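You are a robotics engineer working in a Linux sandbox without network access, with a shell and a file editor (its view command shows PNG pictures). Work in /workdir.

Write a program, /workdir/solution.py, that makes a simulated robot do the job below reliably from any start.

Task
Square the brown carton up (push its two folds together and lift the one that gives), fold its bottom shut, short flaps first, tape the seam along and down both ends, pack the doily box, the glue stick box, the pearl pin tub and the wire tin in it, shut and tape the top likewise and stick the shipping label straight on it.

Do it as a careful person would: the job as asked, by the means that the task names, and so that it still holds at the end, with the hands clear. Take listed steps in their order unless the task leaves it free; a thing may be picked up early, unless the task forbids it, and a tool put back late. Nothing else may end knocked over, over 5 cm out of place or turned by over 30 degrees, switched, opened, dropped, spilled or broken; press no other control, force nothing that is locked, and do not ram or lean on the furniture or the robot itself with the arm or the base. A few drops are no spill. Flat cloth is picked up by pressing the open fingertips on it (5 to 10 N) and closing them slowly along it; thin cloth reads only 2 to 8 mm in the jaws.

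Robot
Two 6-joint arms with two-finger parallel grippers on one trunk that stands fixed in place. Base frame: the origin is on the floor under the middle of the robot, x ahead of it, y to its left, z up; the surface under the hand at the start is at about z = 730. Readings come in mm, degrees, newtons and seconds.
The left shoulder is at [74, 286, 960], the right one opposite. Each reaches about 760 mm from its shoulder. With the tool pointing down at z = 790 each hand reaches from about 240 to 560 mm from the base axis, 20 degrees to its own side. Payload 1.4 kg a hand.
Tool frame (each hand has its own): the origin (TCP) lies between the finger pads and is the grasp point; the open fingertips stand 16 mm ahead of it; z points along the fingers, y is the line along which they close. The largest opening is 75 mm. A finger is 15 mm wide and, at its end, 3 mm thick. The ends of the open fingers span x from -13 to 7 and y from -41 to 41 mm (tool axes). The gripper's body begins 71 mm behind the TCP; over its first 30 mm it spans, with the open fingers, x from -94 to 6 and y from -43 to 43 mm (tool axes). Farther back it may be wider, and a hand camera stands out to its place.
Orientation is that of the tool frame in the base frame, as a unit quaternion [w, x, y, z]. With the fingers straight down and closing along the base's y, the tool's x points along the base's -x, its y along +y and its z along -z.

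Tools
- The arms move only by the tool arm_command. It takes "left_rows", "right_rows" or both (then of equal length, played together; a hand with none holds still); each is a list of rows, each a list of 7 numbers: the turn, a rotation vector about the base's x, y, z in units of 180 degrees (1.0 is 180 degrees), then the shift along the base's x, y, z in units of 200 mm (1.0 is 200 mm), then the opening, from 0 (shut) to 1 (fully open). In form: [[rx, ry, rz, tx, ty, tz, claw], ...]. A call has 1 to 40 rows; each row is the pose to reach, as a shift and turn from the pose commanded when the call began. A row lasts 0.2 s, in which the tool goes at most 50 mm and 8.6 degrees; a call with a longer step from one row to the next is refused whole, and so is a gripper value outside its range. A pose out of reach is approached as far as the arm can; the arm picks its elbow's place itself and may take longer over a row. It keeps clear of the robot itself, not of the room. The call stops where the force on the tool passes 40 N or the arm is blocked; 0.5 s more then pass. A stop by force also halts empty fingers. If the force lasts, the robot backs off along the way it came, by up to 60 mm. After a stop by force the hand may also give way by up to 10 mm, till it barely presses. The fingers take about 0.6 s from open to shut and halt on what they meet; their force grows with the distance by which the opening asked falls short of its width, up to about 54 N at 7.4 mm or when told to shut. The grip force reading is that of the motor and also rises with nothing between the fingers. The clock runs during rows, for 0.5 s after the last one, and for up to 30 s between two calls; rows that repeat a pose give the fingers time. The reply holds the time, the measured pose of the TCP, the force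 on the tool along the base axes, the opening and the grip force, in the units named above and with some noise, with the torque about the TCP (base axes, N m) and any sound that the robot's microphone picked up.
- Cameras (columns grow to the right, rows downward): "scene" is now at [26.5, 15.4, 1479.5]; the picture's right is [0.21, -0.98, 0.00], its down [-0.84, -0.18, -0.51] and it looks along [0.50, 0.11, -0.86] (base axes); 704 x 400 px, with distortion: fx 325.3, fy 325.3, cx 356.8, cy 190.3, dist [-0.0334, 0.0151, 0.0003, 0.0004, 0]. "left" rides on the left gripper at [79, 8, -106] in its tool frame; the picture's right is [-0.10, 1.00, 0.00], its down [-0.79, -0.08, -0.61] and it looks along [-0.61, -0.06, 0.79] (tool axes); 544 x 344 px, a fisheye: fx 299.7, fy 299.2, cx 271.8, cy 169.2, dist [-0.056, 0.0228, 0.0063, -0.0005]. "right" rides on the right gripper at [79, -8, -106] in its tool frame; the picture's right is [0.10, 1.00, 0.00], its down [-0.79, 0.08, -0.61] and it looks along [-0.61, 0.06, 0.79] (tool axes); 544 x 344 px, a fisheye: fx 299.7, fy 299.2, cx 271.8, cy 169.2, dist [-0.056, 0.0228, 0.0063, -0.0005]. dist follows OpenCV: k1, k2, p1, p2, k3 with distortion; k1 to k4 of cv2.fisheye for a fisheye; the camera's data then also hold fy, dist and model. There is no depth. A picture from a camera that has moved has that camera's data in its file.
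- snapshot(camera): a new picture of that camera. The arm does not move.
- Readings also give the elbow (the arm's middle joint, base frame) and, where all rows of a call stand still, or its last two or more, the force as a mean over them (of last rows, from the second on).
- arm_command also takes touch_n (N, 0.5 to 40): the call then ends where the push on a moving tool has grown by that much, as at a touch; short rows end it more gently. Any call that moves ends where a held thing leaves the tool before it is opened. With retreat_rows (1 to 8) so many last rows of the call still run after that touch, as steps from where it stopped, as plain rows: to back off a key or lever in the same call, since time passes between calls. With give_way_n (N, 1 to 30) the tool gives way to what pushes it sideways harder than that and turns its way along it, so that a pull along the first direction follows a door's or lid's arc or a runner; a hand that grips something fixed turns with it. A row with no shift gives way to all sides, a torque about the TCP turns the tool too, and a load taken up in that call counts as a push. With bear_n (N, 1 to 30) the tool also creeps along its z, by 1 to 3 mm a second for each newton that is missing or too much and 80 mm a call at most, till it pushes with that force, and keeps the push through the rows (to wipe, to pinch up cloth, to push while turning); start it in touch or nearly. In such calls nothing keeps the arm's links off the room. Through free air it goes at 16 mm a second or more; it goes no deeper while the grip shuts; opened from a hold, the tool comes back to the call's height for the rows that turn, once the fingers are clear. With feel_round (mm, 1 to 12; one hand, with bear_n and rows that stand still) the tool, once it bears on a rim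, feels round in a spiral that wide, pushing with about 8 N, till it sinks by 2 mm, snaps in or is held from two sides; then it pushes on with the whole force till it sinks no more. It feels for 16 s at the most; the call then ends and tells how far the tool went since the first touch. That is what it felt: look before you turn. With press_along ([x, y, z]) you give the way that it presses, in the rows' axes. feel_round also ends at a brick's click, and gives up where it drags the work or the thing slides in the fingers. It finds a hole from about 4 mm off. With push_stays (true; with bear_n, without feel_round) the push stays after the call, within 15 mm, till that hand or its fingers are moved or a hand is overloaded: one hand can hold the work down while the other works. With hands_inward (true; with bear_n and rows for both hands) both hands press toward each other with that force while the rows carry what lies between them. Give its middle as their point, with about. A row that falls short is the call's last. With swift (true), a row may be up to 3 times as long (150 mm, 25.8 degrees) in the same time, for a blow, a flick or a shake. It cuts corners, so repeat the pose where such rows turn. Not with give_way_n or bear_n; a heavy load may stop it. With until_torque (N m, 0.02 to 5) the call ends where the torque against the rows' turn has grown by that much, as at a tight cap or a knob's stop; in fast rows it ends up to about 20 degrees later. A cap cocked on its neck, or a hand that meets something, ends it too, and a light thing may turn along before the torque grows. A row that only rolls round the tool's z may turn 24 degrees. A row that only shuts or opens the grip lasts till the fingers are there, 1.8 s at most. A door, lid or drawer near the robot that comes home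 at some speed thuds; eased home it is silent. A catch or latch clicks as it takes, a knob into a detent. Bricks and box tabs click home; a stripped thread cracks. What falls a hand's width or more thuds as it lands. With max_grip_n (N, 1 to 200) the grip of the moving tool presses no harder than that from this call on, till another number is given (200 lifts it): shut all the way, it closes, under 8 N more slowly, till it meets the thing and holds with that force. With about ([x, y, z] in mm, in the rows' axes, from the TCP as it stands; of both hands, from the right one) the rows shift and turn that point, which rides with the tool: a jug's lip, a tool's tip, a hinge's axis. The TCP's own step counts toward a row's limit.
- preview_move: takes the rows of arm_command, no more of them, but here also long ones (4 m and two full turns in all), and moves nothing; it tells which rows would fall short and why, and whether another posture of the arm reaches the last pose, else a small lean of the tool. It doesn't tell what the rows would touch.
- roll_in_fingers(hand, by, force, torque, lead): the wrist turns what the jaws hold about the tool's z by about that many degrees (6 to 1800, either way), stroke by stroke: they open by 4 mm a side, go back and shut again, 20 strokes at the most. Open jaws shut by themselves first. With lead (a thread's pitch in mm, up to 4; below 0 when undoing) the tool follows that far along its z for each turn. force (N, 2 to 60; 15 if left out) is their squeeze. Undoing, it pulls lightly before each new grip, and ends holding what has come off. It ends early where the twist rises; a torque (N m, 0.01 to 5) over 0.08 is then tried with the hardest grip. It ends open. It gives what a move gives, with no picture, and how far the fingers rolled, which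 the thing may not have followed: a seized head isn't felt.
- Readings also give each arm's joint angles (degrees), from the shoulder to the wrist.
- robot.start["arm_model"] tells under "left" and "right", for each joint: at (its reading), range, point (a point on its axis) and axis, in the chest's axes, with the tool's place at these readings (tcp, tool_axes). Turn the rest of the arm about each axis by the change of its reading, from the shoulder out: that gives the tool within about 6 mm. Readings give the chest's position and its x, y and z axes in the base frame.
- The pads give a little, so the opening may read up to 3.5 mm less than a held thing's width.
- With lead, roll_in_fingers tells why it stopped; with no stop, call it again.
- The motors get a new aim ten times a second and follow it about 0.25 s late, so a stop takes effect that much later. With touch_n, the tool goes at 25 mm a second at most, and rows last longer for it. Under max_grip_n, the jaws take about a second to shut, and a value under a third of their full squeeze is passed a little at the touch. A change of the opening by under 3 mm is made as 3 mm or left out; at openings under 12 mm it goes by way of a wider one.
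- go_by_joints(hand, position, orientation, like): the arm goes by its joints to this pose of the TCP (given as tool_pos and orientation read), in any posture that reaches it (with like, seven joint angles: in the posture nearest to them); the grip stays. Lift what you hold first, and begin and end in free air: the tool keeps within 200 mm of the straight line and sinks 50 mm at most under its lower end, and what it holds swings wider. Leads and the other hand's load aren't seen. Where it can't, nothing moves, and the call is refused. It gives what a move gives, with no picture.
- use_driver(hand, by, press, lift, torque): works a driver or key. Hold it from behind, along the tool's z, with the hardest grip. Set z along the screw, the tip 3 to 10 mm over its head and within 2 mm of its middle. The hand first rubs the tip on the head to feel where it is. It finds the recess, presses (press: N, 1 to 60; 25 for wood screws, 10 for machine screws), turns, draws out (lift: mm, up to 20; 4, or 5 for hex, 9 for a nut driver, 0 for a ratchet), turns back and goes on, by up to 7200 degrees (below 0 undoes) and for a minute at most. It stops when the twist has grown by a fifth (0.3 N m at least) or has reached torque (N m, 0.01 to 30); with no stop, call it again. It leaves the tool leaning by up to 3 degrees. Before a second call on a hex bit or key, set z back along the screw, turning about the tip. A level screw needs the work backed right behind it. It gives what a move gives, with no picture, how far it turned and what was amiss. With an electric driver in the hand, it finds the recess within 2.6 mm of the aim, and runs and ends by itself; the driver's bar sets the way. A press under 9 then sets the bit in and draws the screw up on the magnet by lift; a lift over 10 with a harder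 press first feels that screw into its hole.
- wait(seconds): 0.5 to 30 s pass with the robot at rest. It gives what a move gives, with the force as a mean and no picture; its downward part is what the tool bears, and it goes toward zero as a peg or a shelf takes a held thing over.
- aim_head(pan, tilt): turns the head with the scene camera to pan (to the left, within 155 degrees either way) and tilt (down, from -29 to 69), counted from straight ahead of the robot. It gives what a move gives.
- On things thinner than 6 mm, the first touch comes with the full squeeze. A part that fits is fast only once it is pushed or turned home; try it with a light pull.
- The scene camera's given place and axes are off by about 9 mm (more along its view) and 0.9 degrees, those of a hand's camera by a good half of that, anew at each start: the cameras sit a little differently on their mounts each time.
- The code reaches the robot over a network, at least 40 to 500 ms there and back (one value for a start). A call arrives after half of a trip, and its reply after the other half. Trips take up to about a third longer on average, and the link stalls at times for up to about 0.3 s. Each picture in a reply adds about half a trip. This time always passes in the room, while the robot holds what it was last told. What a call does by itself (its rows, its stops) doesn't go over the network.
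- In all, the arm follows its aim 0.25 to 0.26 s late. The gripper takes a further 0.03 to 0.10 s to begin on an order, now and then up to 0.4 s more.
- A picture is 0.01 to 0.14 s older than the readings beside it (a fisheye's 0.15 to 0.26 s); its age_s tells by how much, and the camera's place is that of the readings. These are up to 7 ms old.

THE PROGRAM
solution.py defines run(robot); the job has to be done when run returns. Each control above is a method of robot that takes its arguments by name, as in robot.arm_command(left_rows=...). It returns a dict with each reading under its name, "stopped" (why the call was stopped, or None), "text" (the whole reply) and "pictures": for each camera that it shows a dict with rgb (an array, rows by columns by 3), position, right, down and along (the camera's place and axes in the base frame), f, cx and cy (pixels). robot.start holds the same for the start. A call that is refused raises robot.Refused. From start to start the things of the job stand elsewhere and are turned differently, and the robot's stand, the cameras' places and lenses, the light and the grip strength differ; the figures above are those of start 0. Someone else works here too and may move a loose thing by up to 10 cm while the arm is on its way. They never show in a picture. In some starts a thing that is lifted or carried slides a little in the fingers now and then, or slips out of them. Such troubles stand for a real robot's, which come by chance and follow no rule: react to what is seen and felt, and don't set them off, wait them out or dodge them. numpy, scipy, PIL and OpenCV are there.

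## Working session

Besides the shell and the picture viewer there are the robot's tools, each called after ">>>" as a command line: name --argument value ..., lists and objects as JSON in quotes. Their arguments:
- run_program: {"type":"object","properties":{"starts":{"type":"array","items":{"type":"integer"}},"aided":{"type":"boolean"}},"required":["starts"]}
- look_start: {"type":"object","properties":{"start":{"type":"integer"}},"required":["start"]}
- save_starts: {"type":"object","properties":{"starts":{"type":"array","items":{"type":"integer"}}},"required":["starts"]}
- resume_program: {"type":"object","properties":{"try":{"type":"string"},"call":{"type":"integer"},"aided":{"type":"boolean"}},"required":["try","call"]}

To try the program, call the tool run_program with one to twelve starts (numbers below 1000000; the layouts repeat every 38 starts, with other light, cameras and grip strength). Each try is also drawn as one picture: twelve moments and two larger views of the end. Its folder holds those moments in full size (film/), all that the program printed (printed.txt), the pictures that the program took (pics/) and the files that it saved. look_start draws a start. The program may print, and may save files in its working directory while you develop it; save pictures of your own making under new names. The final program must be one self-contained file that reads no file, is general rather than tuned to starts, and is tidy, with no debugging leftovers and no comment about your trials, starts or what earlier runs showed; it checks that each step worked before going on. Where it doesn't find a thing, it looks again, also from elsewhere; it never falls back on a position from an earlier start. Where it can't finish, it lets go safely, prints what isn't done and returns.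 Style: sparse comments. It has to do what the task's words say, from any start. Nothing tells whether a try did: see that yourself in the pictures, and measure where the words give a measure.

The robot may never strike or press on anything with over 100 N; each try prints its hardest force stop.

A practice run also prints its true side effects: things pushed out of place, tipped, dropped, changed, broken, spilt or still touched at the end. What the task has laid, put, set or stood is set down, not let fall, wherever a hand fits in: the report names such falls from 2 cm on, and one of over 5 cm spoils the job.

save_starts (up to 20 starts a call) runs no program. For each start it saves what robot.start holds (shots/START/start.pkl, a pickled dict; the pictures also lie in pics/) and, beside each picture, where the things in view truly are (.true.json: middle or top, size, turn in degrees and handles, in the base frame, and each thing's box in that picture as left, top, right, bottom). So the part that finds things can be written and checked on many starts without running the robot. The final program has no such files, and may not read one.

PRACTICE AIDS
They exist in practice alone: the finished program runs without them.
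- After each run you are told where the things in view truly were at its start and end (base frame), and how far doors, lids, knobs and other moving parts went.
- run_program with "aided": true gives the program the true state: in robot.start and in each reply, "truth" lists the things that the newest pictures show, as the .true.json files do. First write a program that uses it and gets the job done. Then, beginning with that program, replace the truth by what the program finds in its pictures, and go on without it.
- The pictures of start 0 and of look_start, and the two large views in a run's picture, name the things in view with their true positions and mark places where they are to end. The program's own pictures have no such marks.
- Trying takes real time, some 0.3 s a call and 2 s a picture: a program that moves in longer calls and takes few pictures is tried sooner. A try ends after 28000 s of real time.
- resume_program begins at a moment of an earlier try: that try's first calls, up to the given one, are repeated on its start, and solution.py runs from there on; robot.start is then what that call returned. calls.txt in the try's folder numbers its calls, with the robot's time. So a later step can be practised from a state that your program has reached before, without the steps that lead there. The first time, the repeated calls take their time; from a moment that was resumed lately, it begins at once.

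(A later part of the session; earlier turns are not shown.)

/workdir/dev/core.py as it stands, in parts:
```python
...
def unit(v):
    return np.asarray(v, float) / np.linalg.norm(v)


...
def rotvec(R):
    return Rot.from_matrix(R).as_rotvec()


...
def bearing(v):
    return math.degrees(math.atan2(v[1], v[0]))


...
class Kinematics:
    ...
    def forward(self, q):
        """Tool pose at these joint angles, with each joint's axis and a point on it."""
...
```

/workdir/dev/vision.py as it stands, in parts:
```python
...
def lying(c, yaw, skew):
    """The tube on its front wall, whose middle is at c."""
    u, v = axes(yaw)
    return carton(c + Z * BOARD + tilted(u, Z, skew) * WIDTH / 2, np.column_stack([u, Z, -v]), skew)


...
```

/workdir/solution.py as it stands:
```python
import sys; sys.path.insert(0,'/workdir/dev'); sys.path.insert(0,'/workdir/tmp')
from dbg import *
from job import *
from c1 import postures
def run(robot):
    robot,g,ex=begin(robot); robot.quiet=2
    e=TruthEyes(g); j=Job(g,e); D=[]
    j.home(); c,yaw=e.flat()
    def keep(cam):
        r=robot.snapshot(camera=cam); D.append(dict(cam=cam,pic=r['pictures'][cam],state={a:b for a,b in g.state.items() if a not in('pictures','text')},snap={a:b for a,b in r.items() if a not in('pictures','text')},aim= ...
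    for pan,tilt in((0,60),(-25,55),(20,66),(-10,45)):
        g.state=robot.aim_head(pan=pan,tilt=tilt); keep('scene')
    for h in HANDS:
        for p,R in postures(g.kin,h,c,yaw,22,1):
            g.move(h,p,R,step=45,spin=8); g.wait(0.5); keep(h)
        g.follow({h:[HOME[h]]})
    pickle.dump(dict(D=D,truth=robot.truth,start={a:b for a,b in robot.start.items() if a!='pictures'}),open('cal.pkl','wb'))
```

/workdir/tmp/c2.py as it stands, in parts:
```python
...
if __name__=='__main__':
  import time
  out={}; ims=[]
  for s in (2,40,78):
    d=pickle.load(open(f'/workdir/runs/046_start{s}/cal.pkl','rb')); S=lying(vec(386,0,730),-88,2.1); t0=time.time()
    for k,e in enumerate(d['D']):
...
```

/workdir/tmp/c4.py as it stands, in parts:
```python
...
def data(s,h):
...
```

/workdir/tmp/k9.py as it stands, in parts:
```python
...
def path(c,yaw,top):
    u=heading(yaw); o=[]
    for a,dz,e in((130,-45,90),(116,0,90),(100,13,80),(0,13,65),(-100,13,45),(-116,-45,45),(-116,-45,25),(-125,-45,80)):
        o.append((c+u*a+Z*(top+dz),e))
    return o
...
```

```bash
cd /workdir; cat > tmp/c5.py <<'E'
import sys; sys.path.insert(0,'/workdir/dev'); sys.path.insert(0,'/workdir/tmp')
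from c4 import *
def jac(K,e):
    """camera pose error per degree of joint, and per mount error"""
    p,R,ax,pt=K.forward(e['q']); c=p+R@e['mount'][0]
    Jq=np.vstack([np.cross(ax,c-pt).T*math.pi/180,ax.T])
    Jm=np.zeros((6,6)); Jm[:3,:3]=R; Jm[3:,3:]=R
    y=np.r_[e['true'][0]-c,np.degrees(rotvec(e['true'][1]@(R@e['mount'][1]).T))]
    Jb=np.zeros((6,6)); Jb[:3,:3]=np.eye(3); Jb[3:,3:]=np.eye(3); Jb[:3,3:]=np.cross(np.eye(3),c-vec(386,0,730)).T*math.pi/180
    # geometry: each joint axis tilted two ways, and shifted
    G=[]
    for j in range(1,6):
        a=unit(np.cross(ax[j],ax[j-1])) if abs(ax[j]@ax[j-1])<0.9 else unit(pt[j]-pt[j-1]); b=np.cross(ax[j],a)
        for w in(a,b): G.append(np.r_[np.cross(w,c-pt[j])*math.pi/180,w])
        for w in(a,b,ax[j]): G.append(np.r_[w*5,0,0,0])
    return Jq,Jm,Jb,np.array(G).T,y
def blocks(K,e):
    Jq,Jm,Jb,G,y=jac(K,e); q=np.radians(e['q']-[35,15,105,45,85,20])
    return dict(off=Jq*2,mount=Jm*[4,4,4,.5,.5,.5],flex=Jq*e['tau']*[1,1,1,3,3,3],back=Jq*e['dir'],play=Jq*np.tanh(e['tau']/0.05),gain=Jq*np.sin(q)*2,quad=Jq*np.cos(q)*2,h2=np.c_[Jq*np.sin(2*q),Jq*np.cos(2*q)],base=Jb*[3,3,3,1,1,1],geo=G,fric=Jq*(e['qa']-e['q'])),y
def solve(sets,shared,own,show=()):
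    rows=[];ys=[];names=[]
    for i,(K,D) in enumerate(sets):
        for e in D:
            B,y=blocks(K,e)
            rows.append(e['L']@np.hstack([B[n] for n in shared]+[B[n]*(k==i) for k in range(len(sets)) for n in own])); ys.append(e['L']@y)
    A=np.vstack(rows); y=np.concatenate(ys); x=np.linalg.solve(A.T@A+np.eye(A.shape[1]),A.T@y)
    r=A@x-y; k=0; o={}
    for n in shared+[f'{n}{i}' for i in range(len(sets)) for n in own]:
        m=B[n if n in B else n[:-1]].shape[1]; o[n]=x[k:k+m]; k+=m
    return np.sqrt(np.mean(r**2)),o
if __name__=='__main__':
  for h in HANDS:
    sets=[data(s,h) for s in out]
    for extra in ([],['flex'],['back'],['fric'],['gain'],['base'],['geo'],['flex','back'],['flex','base'],['flex','geo'],['gain','quad'],['flex','gain','quad'],['flex','back','gain','quad'],['flex','back','base'],['flex','back','geo'],['flex','back','play','geo','base'],['flex','back','play','geo','base','gain','quad','h2']):
        chi,o=solve(sets,extra,['off','mount'])
        print(h,extra,round(chi,2),*([f'{n}{o[n]}' for n in extra if n!='geo'] if len(extra)<4 else []))
E
python3 tmp/c5.py
```

```text
left [] 3.73
left ['flex'] 2.39 flex[0.   0.24 0.38 0.08 0.54 0.86]
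left ['back'] 3.32 back[ 0.02  0.23  0.05  0.06 -0.18  0.18]
left ['fric'] 3.58 fric[ 0.07 -0.53 -0.52 -0.73 -0.39  0.18]
left ['gain'] 1.68 gain[ 0.84  0.51 -0.18 -0.09 -0.03  0.27]
left ['base'] 1.04 base[-4.41  3.45 -0.87  0.28 -0.41  0.67]
left ['geo'] 1.95
left ['flex', 'back'] 2.15 flex[0.   0.24 0.34 0.06 0.48 1.36] back[ 0.14  0.05  0.13  0.11 -0.13  0.16]
left ['flex', 'base'] 0.92 flex[0.   0.03 0.02 0.16 0.19 0.57] base[-4.35  3.39  0.04  0.14 -0.44  0.66]
left ['flex', 'geo'] 1.93 flex[ 0.   -0.04  0.27 -0.14  0.04  0.89]
left ['gain', 'quad'] 1.56 gain[ 0.77  0.5  -0.16 -0.14 -0.15  0.22] quad[ 0.46 -0.   -0.29  0.28  0.68  0.29]
left ['flex', 'gain', 'quad'] 1.21 flex[0.   0.11 0.19 0.29 0.17 2.36] gain[ 0.85  1.    0.57  0.64 -0.08  0.28] quad[ 0.37  0.16 -0.16  0.1   0.46  0.02]
left ['flex', 'back', 'gain', 'quad'] 1.17
left ['flex', 'back', 'base'] 0.87 flex[0.   0.03 0.05 0.15 0.21 0.66] back[ 0.04 -0.04  0.02  0.05 -0.    0.06] base[-4.25  3.29  0.6   0.05 -0.52  0.67]
left ['flex', 'back', 'geo'] 1.63 flex[ 0.   -0.09  0.23 -0.29  0.09  1.39] back[ 0.18 -0.01  0.05  0.09 -0.11  0.17]
left ['flex', 'back', 'play', 'geo', 'base'] 0.7
left ['flex', 'back', 'play', 'geo', 'base', 'gain', 'quad', 'h2'] 0.59
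right [] 2.69
right ['flex'] 1.76 flex[ 0.   -0.04 -0.12  0.29  0.08  0.33]
right ['back'] 2.09 back[-0.13 -0.27 -0.2  -0.2   0.06 -0.16]
right ['fric'] 2.64 fric[-0.21  0.03 -0.06 -0.17  0.11 -0.39]
right ['gain'] 1.44 gain[-0.55 -0.65 -0.22 -0.31  0.01 -0.05]
right ['base'] 1.25 base[ 2.92  2.31  0.    0.23 -0.89  0.6 ]
right ['geo'] 1.54
right ['flex', 'back'] 1.46 flex[ 0.   -0.03 -0.05  0.24  0.03  0.16] back[-0.18 -0.06 -0.01 -0.02 -0.03 -0.12]
right ['flex', 'base'] 0.93 flex[0.   0.05 0.09 0.16 0.37 0.37] base[ 3.    2.3   1.25  0.28 -0.84  0.71]
right ['flex', 'geo'] 1.42 flex[ 0.    0.12 -0.29  0.24  0.37 -0.13]
right ['gain', 'quad'] 1.12 gain[-0.46 -0.71 -0.25 -0.28  0.06 -0.08] quad[-0.7   0.39 -0.35  0.95  0.07 -0.12]
right ['flex', 'gain', 'quad'] 1.06 flex[ 0.    0.21  0.03 -0.07 -0.07  0.08] gain[-0.48 -1.29 -0.05 -0.29 -0.08 -0.1 ] quad[-0.65  0.2  -0.36  0.99  0.06 -0.13]
right ['flex', 'back', 'gain', 'quad'] 0.96
right ['flex', 'back', 'base'] 0.88 flex[0.   0.05 0.09 0.16 0.32 0.36] back[-0.06 -0.01  0.02 -0.01 -0.03 -0.03] base[ 2.65  2.    1.15  0.24 -0.75  0.7 ]
right ['flex', 'back', 'geo'] 1.12 flex[ 0.    0.13 -0.23  0.2   0.17 -0.15] back[-0.19 -0.02 -0.02 -0.01 -0.06 -0.07]
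right ['flex', 'back', 'play', 'geo', 'base'] 0.72
right ['flex', 'back', 'play', 'geo', 'base', 'gain', 'quad', 'h2'] 0.55
```

```bash
cd /workdir; sed -i 's/c,yaw,22,1)/c,yaw,18,2)/' solution.py; python3 - <<'E'
import json
for s in (8,33,17,25):
    T={t['name']:t for c in('scene','left','right') for t in json.load(open(f'/workdir/shots/{s}/pics/000_{c}.true.json'))['things']}
    print(s,T['brown carton']['centre'],T['brown carton']['yaw'],T['shipping label']['centre'])
E
```

```text
8 [356.0, -30.0, 732.0] -43.0 [474.0, 318.0, 805.0]
33 [312.0, -11.0, 732.0] -103.0 [563.0, 295.0, 805.0]
17 [326.0, -56.0, 732.0] -95.0 [537.0, 341.0, 805.0]
25 [410.0, -97.0, 732.0] -79.0 [585.0, 237.0, 805.0]
```

>>> run_program --starts '[8,33,17]' --aided true

```text
start 8: the program ran to its end; ended at 134 s after 120 calls; force stops 0; side effects: none; picture: runs/047_start8/film.png
truly, at the start (base frame, mm): brown carton middle [356.0, -30.0, 732.0], turned -43.0 degrees; doily box middle [326.0, 211.0, 746.0], turned 2.0 degrees; brown carton inside top [329.0, -58.0, 803.0], turned -43.0 degrees; glue stick box middle [340.0, 405.0, 741.0], turned -35.0 degrees; pearl pin tub middle [587.0, -252.0, 747.0], turned -64.0 degrees; wire tin middle [712.0, -293.0, 743.0], turned 35.0 degrees; shipping label middle [474.0, 318.0, 805.0], turned -86.0 degrees; brown carton left top flap middle [387.0, 47.0, 738.0], turned to 0.0 degrees (shut 90.0, open 0.0); teal tape gun middle [430.0, -409.0, 759.0], turned 22.0 degrees; brown carton left wall middle [334.0, -9.0, 738.0], turned to 2.0 degrees (shut 90.0, open 0.0); brown carton front top flap middle [412.0, 30.0, 732.0], turned to 0.0 degrees (shut 90.0, open 0.0); brown carton left bottom flap middle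 [281.0, -65.0, 738.0], turned to 0.0 degrees (shut 90.0, open 0.0); brown carton front bottom flap middle [300.0, -89.0, 732.0], turned to 0.0 degrees (shut 90.0, open 0.0); label feeder middle [500.0, 320.0, 767.0], turned -86.0 degrees; brown carton back bottom flap middle [402.0, -185.0, 741.0], turned to 0.0 degrees (shut 90.0, open 0.0); brown carton right bottom flap middle [427.0, -203.0, 734.0], turned to -0.0 degrees (shut 90.0, open 0.0)
truly, at the end (base frame, mm): brown carton middle [356.0, -30.0, 732.0], turned -43.0 degrees; doily box middle [326.0, 211.0, 746.0], turned 2.0 degrees; brown carton inside top [329.0, -58.0, 803.0], turned -43.0 degrees; glue stick box middle [340.0, 405.0, 741.0], turned -35.0 degrees; pearl pin tub middle [587.0, -252.0, 747.0], turned -64.0 degrees; wire tin middle [712.0, -293.0, 743.0], turned 35.0 degrees; shipping label middle [474.0, 318.0, 805.0], turned -86.0 degrees; teal tape gun middle [430.0, -409.0, 759.0], turned 22.0 degrees; ribbon bow middle [320.0, 595.0, 762.0], turned 101.0 degrees; label feeder middle [500.0, 320.0, 767.0], turned -86.0 degrees; pick board middle [206.0, 617.0, 743.0], turned -79.0 degrees; brown carton back bottom flap middle [402.0, -185.0, 741.0], turned to 0.0 degrees (shut 90.0, open 0.0); brown carton right bottom flap middle [427.0, -203.0, 734.0], turned to -0.0 degrees (shut 90.0, open 0.0); brown carton front bottom flap middle [300.0, -89.0, 732.0], turned to 0.0 degrees (shut 90.0, open 0.0); brown carton back wall middle [458.0, -126.0, 741.0], turned to 178.0 degrees (shut 90.0, open 0.0); brown carton left bottom flap middle [281.0, -65.0, 738.0], turned to 0.0 degrees (shut 90.0, open 0.0)
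truly, parts that move: brown carton left top flap turns from 90 (shut) to 0 (open) degrees: 0 at the start, 0 to 0 on the way, 0 at the end; brown carton left wall turns from 90 (shut) to 0 (open) degrees: 2 at the start, 2 to 2 on the way, 2 at the end; brown carton front top flap turns from 90 (shut) to 0 (open) degrees: 0 at the start, 0 to 0 on the way, 0 at the end; brown carton left bottom flap turns from 90 (shut) to 0 (open) degrees: 0 at the start, 0 to 0 on the way, 0 at the end; brown carton front bottom flap turns from 90 (shut) to 0 (open) degrees: 0 at the start, 0 to 0 on the way, 0 at the end; brown carton back bottom flap turns from 90 (shut) to 0 (open) degrees: 0 at the start, 0 to 0 on the way, 0 at the end; brown carton right bottom flap turns from 90 (shut) to 0 (open) degrees: -0 at the start, -0 to -0 on the way, -0 at the end; brown carton back wall turns from 90 (shut) to 0 (open) degrees: 178 at the start, 178 to 178 on the way, 178 at the end

start 33: the program ran to its end; ended at 137 s after 120 calls; force stops 0; side effects: none; picture: runs/047_start33/film.png
truly, at the start (base frame, mm): brown carton middle [312.0, -11.0, 732.0], turned -103.0 degrees; doily box middle [418.0, 181.0, 746.0], turned -30.0 degrees; brown carton inside top [274.0, -2.0, 803.0], turned -103.0 degrees; glue stick box middle [312.0, 272.0, 741.0], turned 128.0 degrees; pearl pin tub middle [550.0, -273.0, 747.0], turned 76.0 degrees; wire tin middle [639.0, -374.0, 743.0], turned 36.0 degrees; shipping label middle [563.0, 295.0, 805.0], turned -100.0 degrees; brown carton left bottom flap middle [244.0, 36.0, 738.0], turned to 0.0 degrees (shut 90.0, open 0.0); brown carton left wall middle [319.0, 19.0, 738.0], turned to 2.0 degrees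 (shut 90.0, open 0.0); brown carton front bottom flap middle [233.0, 7.0, 732.0], turned to 0.0 degrees (shut 90.0, open 0.0); teal tape gun middle [436.0, -485.0, 759.0], turned 21.0 degrees; brown carton left top flap middle [394.0, 1.0, 738.0], turned to 0.0 degrees (shut 90.0, open 0.0); brown carton front top flap middle [392.0, -29.0, 732.0], turned to 0.0 degrees (shut 90.0, open 0.0); brown carton right top flap middle [350.0, -194.0, 734.0], turned to -0.0 degrees (shut 90.0, open 0.0); brown carton right wall middle [274.0, -177.0, 734.0], turned to 2.0 degrees (shut 90.0, open 0.0); label feeder middle [588.0, 290.0, 767.0], turned -100.0 degrees
truly, at the end (base frame, mm): brown carton middle [312.0, -11.0, 732.0], turned -103.0 degrees; doily box middle [418.0, 181.0, 746.0], turned -30.0 degrees; brown carton inside top [274.0, -2.0, 803.0], turned -103.0 degrees; glue stick box middle [312.0, 272.0, 741.0], turned 128.0 degrees; pearl pin tub middle [550.0, -273.0, 747.0], turned 76.0 degrees; wire tin middle [639.0, -374.0, 743.0], turned 36.0 degrees; shipping label middle [563.0, 295.0, 805.0], turned -100.0 degrees; ribbon bow middle [320.0, 524.0, 762.0], turned 101.0 degrees; teal tape gun middle [436.0, -485.0, 759.0], turned 21.0 degrees; pick board middle [206.0, 546.0, 743.0], turned -79.0 degrees; brown carton right top flap middle [350.0, -194.0, 734.0], turned to -0.0 degrees (shut 90.0, open 0.0); brown carton right wall middle [274.0, -177.0, 734.0], turned to 2.0 degrees (shut 90.0, open 0.0); brown carton back top flap middle [360.0, -165.0, 741.0], turned to 0.0 degrees (shut 90.0, open 0.0); brown carton back wall middle [281.0, -147.0, 741.0], turned to 178.0 degrees (shut 90.0, open 0.0); brown carton right bottom flap middle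 [199.0, -159.0, 734.0], turned to -0.0 degrees (shut 90.0, open 0.0); label feeder middle [588.0, 290.0, 767.0], turned -100.0 degrees
truly, parts that move: brown carton left bottom flap turns from 90 (shut) to 0 (open) degrees: 0 at the start, 0 to 0 on the way, 0 at the end; brown carton left wall turns from 90 (shut) to 0 (open) degrees: 2 at the start, 2 to 2 on the way, 2 at the end; brown carton front bottom flap turns from 90 (shut) to 0 (open) degrees: 0 at the start, 0 to 0 on the way, 0 at the end; brown carton left top flap turns from 90 (shut) to 0 (open) degrees: 0 at the start, 0 to 0 on the way, 0 at the end; brown carton front top flap turns from 90 (shut) to 0 (open) degrees: 0 at the start, 0 to 0 on the way, 0 at the end; brown carton right top flap turns from 90 (shut) to 0 (open) degrees: -0 at the start, -0 to -0 on the way, -0 at the end; brown carton right wall turns from 90 (shut) to 0 (open) degrees: 2 at the start, 2 to 2 on the way, 2 at the end; brown carton back bottom flap turns from 90 (shut) to 0 (open) degrees: 0 at the start, 0 to 0 on the way, 0 at the end

start 17: the program ran to its end; ended at 144 s after 120 calls; force stops 0; side effects: none; picture: runs/047_start17/film.png
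truly, at the start (base frame, mm): brown carton middle [326.0, -56.0, 732.0], turned -95.0 degrees; doily box middle [404.0, 209.0, 746.0], turned 165.0 degrees; brown carton inside top [286.0, -53.0, 803.0], turned -95.0 degrees; glue stick box middle [352.0, 323.0, 741.0], turned 35.0 degrees; pearl pin tub middle [585.0, -191.0, 747.0], turned -76.0 degrees; wire tin middle [650.0, -298.0, 743.0], turned -76.0 degrees; shipping label middle [537.0, 341.0, 805.0], turned -106.0 degrees; teal tape gun middle [426.0, -393.0, 759.0], turned 20.0 degrees; brown carton left wall middle [328.0, -26.0, 738.0], turned to 2.0 degrees (shut 90.0, open 0.0); brown carton left bottom flap middle [251.0, -19.0, 738.0], turned to 0.0 degrees (shut 90.0, open 0.0); brown carton left top flap middle [406.0, -32.0, 738.0], turned to 0.0 degrees (shut 90.0, open 0.0); brown carton front bottom flap middle [245.0, -49.0, 732.0], turned to 0.0 degrees (shut 90.0, open 0.0); brown carton front top flap middle [407.0, -62.0, 732.0], turned to 0.0 degrees (shut 90.0, open 0.0); brown carton right top flap middle [389.0, -232.0, 734.0], turned to -0.0 degrees (shut 90.0, open 0.0); brown carton right wall middle [312.0, -225.0, 734.0], turned to 2.0 degrees (shut 90.0, open 0.0); brown carton right bottom flap middle [235.0, -219.0, 734.0], turned to -0.0 degrees (shut 90.0, open 0.0)
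truly, at the end (base frame, mm): brown carton middle [326.0, -56.0, 732.0], turned -95.0 degrees; doily box middle [404.0, 209.0, 746.0], turned 165.0 degrees; brown carton inside top [286.0, -53.0, 803.0], turned -95.0 degrees; glue stick box middle [352.0, 323.0, 741.0], turned 35.0 degrees; pearl pin tub middle [585.0, -191.0, 747.0], turned -76.0 degrees; wire tin middle [650.0, -298.0, 743.0], turned -76.0 degrees; shipping label middle [537.0, 341.0, 805.0], turned -106.0 degrees; teal tape gun middle [426.0, -393.0, 759.0], turned 20.0 degrees; ribbon bow middle [320.0, 595.0, 762.0], turned 101.0 degrees; brown carton right wall middle [312.0, -225.0, 734.0], turned to 2.0 degrees (shut 90.0, open 0.0); brown carton right bottom flap middle [235.0, -219.0, 734.0], turned to -0.0 degrees (shut 90.0, open 0.0); brown carton right top flap middle [389.0, -232.0, 734.0], turned to -0.0 degrees (shut 90.0, open 0.0); brown carton back wall middle [314.0, -195.0, 741.0], turned to 178.0 degrees (shut 90.0, open 0.0); brown carton back bottom flap middle [233.0, -189.0, 741.0], turned to 0.0 degrees (shut 90.0, open 0.0); brown carton back top flap middle [396.0, -202.0, 741.0], turned to 0.0 degrees (shut 90.0, open 0.0); pick board middle [206.0, 617.0, 743.0], turned -79.0 degrees
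truly, parts that move: brown carton left wall turns from 90 (shut) to 0 (open) degrees: 2 at the start, 2 to 2 on the way, 2 at the end; brown carton left bottom flap turns from 90 (shut) to 0 (open) degrees: 0 at the start, 0 to 0 on the way, 0 at the end; brown carton left top flap turns from 90 (shut) to 0 (open) degrees: 0 at the start, 0 to 0 on the way, 0 at the end; brown carton front bottom flap turns from 90 (shut) to 0 (open) degrees: 0 at the start, 0 to 0 on the way, 0 at the end; brown carton front top flap turns from 90 (shut) to 0 (open) degrees: 0 at the start, 0 to 0 on the way, 0 at the end; brown carton right top flap turns from 90 (shut) to 0 (open) degrees: -0 at the start, -0 to -0 on the way, -0 at the end; brown carton right wall turns from 90 (shut) to 0 (open) degrees: 2 at the start, 2 to 2 on the way, 2 at the end; brown carton right bottom flap turns from 90 (shut) to 0 (open) degrees: -0 at the start, -0 to -0 on the way, -0 at the end
```

```bash
cd /workdir; python3 - <<'E'
s=open('tmp/c2.py').read()
s=s.replace("for s in (2,40,78):","for s in (2,40,78,8,33,17):").replace("open(f'/workdir/runs/046_start{s}/cal.pkl','rb')); S=lying(vec(386,0,730),-88,2.1)","open(glob.glob(f'/workdir/runs/04[67]_start{s}/cal.pkl')[0],'rb')); T=d['truth']; a,b=T['brown carton left top flap']['centre'],T['brown carton right top flap']['centre'];yaw=bearing(np.subtract(b,a)); print(s,yaw,T['brown carton']['yaw']); d['flat']=vec(*T['brown carton']['centre'][:2],730),yaw; S=lying(*d['flat'],2.1)").replace("import time","import time,glob")
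open('tmp/c2.py','w').write(s)
E
python3 tmp/c2.py
cat > tmp/c6.py <<'E'
from c5 import *
for h in HANDS:
    sets=[data(s,h) for s in out]
    for sh,own in ((['base','off'],['mount']),(['base','off','flex'],['mount']),(['base','flex'],['off','mount']),(['flex'],['base','off','mount']),([],['base','off','mount']),(['flex','back','play'],['base','off','mount']),(['flex','back','play','geo'],['base','off','mount']),(['flex','back','play','geo','gain','quad','h2'],['base','off','mount'])):
        chi,o=solve(sets,sh,own); print(h,sh,own,round(chi,2))
    chi,o=solve(sets,['flex'],['base','off','mount']); print('flex',o['flex']*[1,1,1,3,3,3])
    for i,s in enumerate(out): print(s,len(sets[i][1]),'base',o[f'base{i}']*[3,3,3,1,1,1],'off',o[f'off{i}']*2,'mount',o[f'mount{i}']*[4,4,4,.5,.5,.5])
E
cd tmp; python3 c6.py
```

```text
2 -88.28164199834454 -88.0
7.923937082290649
40 -88.28164199834454 -88.0
7.8616087436676025
78 -88.28164199834454 -88.0
8.20447301864624
8 -43.178486648398895 -43.0
6.790117025375366
33 -102.71533698889478 -103.0
6.614911079406738
17 -94.8584629190343 -95.0
6.2355475425720215
left ['base', 'off'] ['mount'] 9.97
left ['base', 'off', 'flex'] ['mount'] 9.81
left ['base', 'flex'] ['off', 'mount'] 2.94
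left ['flex'] ['base', 'off', 'mount'] 0.9
left [] ['base', 'off', 'mount'] 1.01
left ['flex', 'back', 'play'] ['base', 'off', 'mount'] 0.85
left ['flex', 'back', 'play', 'geo'] ['base', 'off', 'mount'] 0.8
left ['flex', 'back', 'play', 'geo', 'gain', 'quad', 'h2'] ['base', 'off', 'mount'] 0.71
flex [0.   0.03 0.01 0.5  0.71 1.46]
2 21 base [-13.15  11.12  -0.65   0.11  -0.53   0.46] off [ 0.62  0.4  -1.59 -2.9  -1.55  0.72] mount [ 4.32  6.31 -8.47 -0.    0.54 -0.24]
40 22 base [-11.52   9.56   1.56   0.06  -0.58   0.46] off [ 0.82  0.53 -1.32 -3.22 -1.45  1.51] mount [-3.81 -5.67  6.07 -0.08  0.49  0.06]
78 21 base [-12.17  10.35   0.44   0.09  -0.46   0.35] off [ 0.74  0.6  -1.54 -3.13 -1.47  1.51] mount [-1.54 -2.78  4.55  0.19  0.03 -0.02]
8 18 base [ 9.84 -9.03  0.18 -0.71 -1.01 -0.12] off [ 0.43  0.34 -0.52  2.59  2.41 -3.94] mount [-3.72 -0.65 -2.02 -0.3  -0.17  0.29]
33 18 base [12.01 -7.62 -0.32 -0.33 -1.23 -1.65] off [-2.07  0.36 -0.4   4.46 -1.42 -1.18] mount [ 9.2   2.99 -6.14  0.25 -0.19 -0.01]
17 18 base [ 9.8  -5.51 -2.15 -0.22 -0.81 -1.67] off [-2.21 -0.   -0.19  3.96 -1.8  -0.57] mount [-1.75 -3.37  1.35  0.13  0.21  0.14]
right ['base', 'off'] ['mount'] 6.46
right ['base', 'off', 'flex'] ['mount'] 6.35
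right ['base', 'flex'] ['off', 'mount'] 1.73
right ['flex'] ['base', 'off', 'mount'] 0.95
right [] ['base', 'off', 'mount'] 1.19
right ['flex', 'back', 'play'] ['base', 'off', 'mount'] 0.88
right ['flex', 'back', 'play', 'geo'] ['base', 'off', 'mount'] 0.82
right ['flex', 'back', 'play', 'geo', 'gain', 'quad', 'h2'] ['base', 'off', 'mount'] 0.67
flex [0.   0.05 0.03 0.52 0.82 0.87]
2 22 base [ 7.98  6.63  1.62  0.19 -0.72  0.42] off [-0.17 -0.25  0.13  1.72  1.73 -0.32] mount [ 2.91 -5.13 -4.08 -0.46 -0.42  0.17]
40 22 base [ 7.77  6.18  2.13  0.22 -0.77  0.54] off [-0.29 -0.28  0.17  1.64  1.69 -0.23] mount [ 8.74  0.77 -7.81  0.25 -0.01 -0.07]
78 22 base [ 7.92  6.59  1.37  0.15 -0.61  0.39] off [-0.2  -0.34  0.29  1.55  1.67  0.03] mount [ 3.38 -0.7  -7.25 -0.14 -0.51  0.  ]
8 18 base [ 5.77  5.01  5.42  0.14 -1.21  0.31] off [ 0.48  0.3   0.11  0.31  2.31 -1.17] mount [ 2.81 -0.73 -7.96  0.13  0.14 -0.07]
33 18 base [-3.85 -2.98  3.76  0.4  -0.79 -0.26] off [ 0.39 -0.07 -0.23 -2.25 -0.68  0.13] mount [-1.22  2.23  1.74  0.05 -0.24 -0.08]
17 13 base [11.8   8.33  0.27  0.46 -0.58  1.35] off [-0.96 -0.82  0.56  3.92  1.18 -0.58] mount [-11.68   1.22  12.07  -0.2   -0.01  -0.04]
```

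```bash
cd /workdir/tmp; cat > c7.py <<'E'
from c5 import *
for h in HANDS:
  for s in out:
    K,D=data(s,h); D=[e for e in D if e['dir'].any()]
    e_=np.array([e['q']-e['qa'] for e in D]); tau=np.array([e['tau'] for e in D]); dr=np.array([e['dir'] for e in D])
    co=[];rs=[]
    for j in range(6):
        A=np.c_[tau[:,j],dr[:,j]]; c=np.linalg.lstsq(A,e_[:,j],rcond=None)[0]; co.append(c); rs.append((A@c-e_[:,j]).std())
    dp=np.array([K.forward(e['q'])[0]-K.forward(e['qa'])[0] for e in D])
    print(h[0],s,'sag',np.array(co)[:,0],'fric',np.array(co)[:,1],'res',np.array(rs),'dp',dp.mean(0).round(1),dp.std(0).round(1))
# cross validation
rng=np.random.default_rng(0)
FL=np.array([0,0.04,0.02,0.5,0.75,1.0])
def est(K,D):
    A=[];Y=[]
    for e in D:
        B,y=blocks(K,e); y=y-B['off']/2@(FL*e['tau']); A.append(e['L']@np.hstack([B['base']*[3,3,1.5,.5,.5,1],B['off'],B['mount']*1.3])); Y.append(e['L']@y)
    A=np.vstack(A); return np.linalg.solve(A.T@A+np.eye(18),A.T@np.concatenate(Y))
def tcp(K,e,x):
    e=dict(e,mount=(0*Z,e['mount'][1])); B,_=blocks(K,e); return np.hstack([B['base']*[3,3,1.5,.5,.5,1],B['off']])@x[:12]
for n in (5,7,10):
    E=[]
    for h in HANDS:
        for s in out:
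            K,D=data(s,h); full=est(K,D)
            for t in range(4):
                x=est(K,[D[i] for i in rng.choice(len(D),n,replace=False)]); E+=[tcp(K,e,x-full) for e in D]
            if n==5: print(h[0],s,'raw tcp err',np.mean([tcp(K,e,full) for e in D],0).round(1),np.std([tcp(K,e,full) for e in D],0).round(1))
    print(n,np.sqrt(np.mean(np.square(E),0)))
E
python3 c7.py
```

```text
l 2 sag [ 0.   -0.03  0.04 -0.27  0.44 -1.92] fric [-0.2  -0.08 -0.13  0.03 -0.19 -0.2 ] res [0.28 0.38 0.46 0.21 0.26 0.35] dp [-0.4  0.1  0.3] [1.3 1.9 0.9]
l 40 sag [ 0.   -0.01  0.01 -0.05  0.09 -0.61] fric [-0.06 -0.04 -0.1  -0.02 -0.14 -0.2 ] res [0.16 0.22 0.38 0.27 0.17 0.18] dp [-0.2  0.1 -0. ] [1.3 0.7 0.6]
l 78 sag [ 0.   -0.    0.   -0.16  0.4  -0.14] fric [ 0.06 -0.06  0.02  0.09 -0.11 -0.15] res [0.18 0.21 0.25 0.23 0.13 0.22] dp [-0.1 -0.1 -0.2] [0.8 1.4 1. ]
l 8 sag [ 0.   -0.01  0.02 -0.08  0.31 -0.7 ] fric [ 0.08 -0.02 -0.06 -0.15 -0.09 -0.04] res [0.11 0.27 0.41 0.33 0.1  0.19] dp [-0.4 -0.2  0. ] [1.1 1.1 1. ]
l 33 sag [ 0.   -0.02 -0.   -0.25  0.19  1.75] fric [-0.04 -0.05 -0.06 -0.15 -0.17 -0.14] res [0.16 0.2  0.29 0.26 0.15 0.23] dp [0.2 0.3 0.7] [0.9 0.8 0.8]
l 17 sag [ 0.   -0.   -0.01 -0.2   0.15  0.19] fric [-0.07 -0.08 -0.15 -0.22 -0.12 -0.14] res [0.2  0.26 0.31 0.24 0.17 0.21] dp [0.3 0.1 0.3] [1.3 1.1 1.1]
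r 2 sag [ 0.   -0.01 -0.01  0.12 -0.12 -0.17] fric [-0.   -0.04 -0.01 -0.04 -0.11 -0.15] res [0.24 0.44 0.4  0.24 0.14 0.26] dp [-0.3  0.3  0.4] [1.  1.3 1.2]
r 40 sag [ 0.    0.   -0.01  0.01 -0.   -0.3 ] fric [-0.03 -0.13 -0.08  0.02 -0.09 -0.26] res [0.13 0.23 0.34 0.36 0.16 0.15] dp [0.2 0.2 0. ] [0.9 0.9 0.8]
r 78 sag [ 0.    0.    0.02 -0.36 -0.16  0.6 ] fric [-0.02 -0.07 -0.14 -0.09 -0.18 -0.1 ] res [0.21 0.26 0.42 0.44 0.2  0.26] dp [-0.1 -0.3 -0.4] [1.  1.1 1.2]
r 8 sag [ 0.   -0.01  0.02 -0.39 -0.45 -0.47] fric [-0.05 -0.07  0.02 -0.09 -0.18 -0.17] res [0.13 0.14 0.18 0.28 0.15 0.13] dp [-0.2 -0.1 -0.1] [0.5 0.7 0.9]
r 33 sag [ 0.   -0.   -0.01 -0.22 -0.63  2.17] fric [-0.07 -0.05 -0.03 -0.11 -0.19 -0.18] res [0.26 0.15 0.2  0.22 0.17 0.19] dp [0.  0.2 0.3] [0.6 1.1 1. ]
r 17 sag [ 0.   -0.02  0.02  0.38  0.1  -1.45] fric [ 0.   -0.05 -0.08 -0.07 -0.02 -0.07] res [0.14 0.14 0.19 0.2  0.18 0.19] dp [-0.5  0.1 -0.2] [0.6 0.7 0.5]
l 2 raw tcp err [-3.7 -5.9  6.3 -3.3 -3.1  0.1] [4.2 3.8 4.1 0.8 0.9 0.4]
l 40 raw tcp err [-3.1 -8.2  6.2 -3.3 -3.   0.6] [4.2 3.7 4.2 0.9 0.8 0.4]
l 78 raw tcp err [-2.5 -7.5  6.2 -3.3 -2.8  0.6] [4.5 3.9 4.1 0.9 0.8 0.4]
l 8 raw tcp err [ 4.8  2.2 -1.2  3.  -1.1 -3.5] [1.7 1.7 3.4 0.8 0.9 0.7]
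l 33 raw tcp err [ 3.7  8.2 -0.3  0.3  2.9 -0.8] [1.9 3.7 3.4 1.2 0.3 0.3]
l 17 raw tcp err [ 4.4 10.4 -2.3  0.3  2.9 -0.3] [1.9 3.5 4.9 1.1 0.2 0.4]
r 2 raw tcp err [ 2.9 -2.   0.2 -2.   0.2  0.3] [2.  1.3 2.7 0.3 0.6 0.4]
r 40 raw tcp err [ 3.3 -3.1  0.6 -1.9  0.1  0.3] [2.  1.3 2.6 0.3 0.6 0.4]
r 78 raw tcp err [ 3.  -1.8  0.  -1.9  0.3 -0. ] [2.  1.3 2.6 0.2 0.7 0.4]
r 8 raw tcp err [ 2.2 -0.3 -0.2 -2.3 -1.4  1.4] [1.2 1.  3.3 0.2 0.5 0.6]
r 33 raw tcp err [-0.1  3.6  1.6  2.  -2.6  0. ] [1.9 1.6 2.6 0.4 0.3 0.1]
r 17 raw tcp err [ 3.5 -9.9  0.4 -2.4  2.1  0.8] [2.8 2.5 7.5 0.7 0.5 0.4]
5 [1.53 1.51 1.81 0.25 0.26 0.1 ]
7 [0.92 1.23 1.2  0.18 0.19 0.09]
10 [0.61 0.6  0.95 0.16 0.14 0.07]
```

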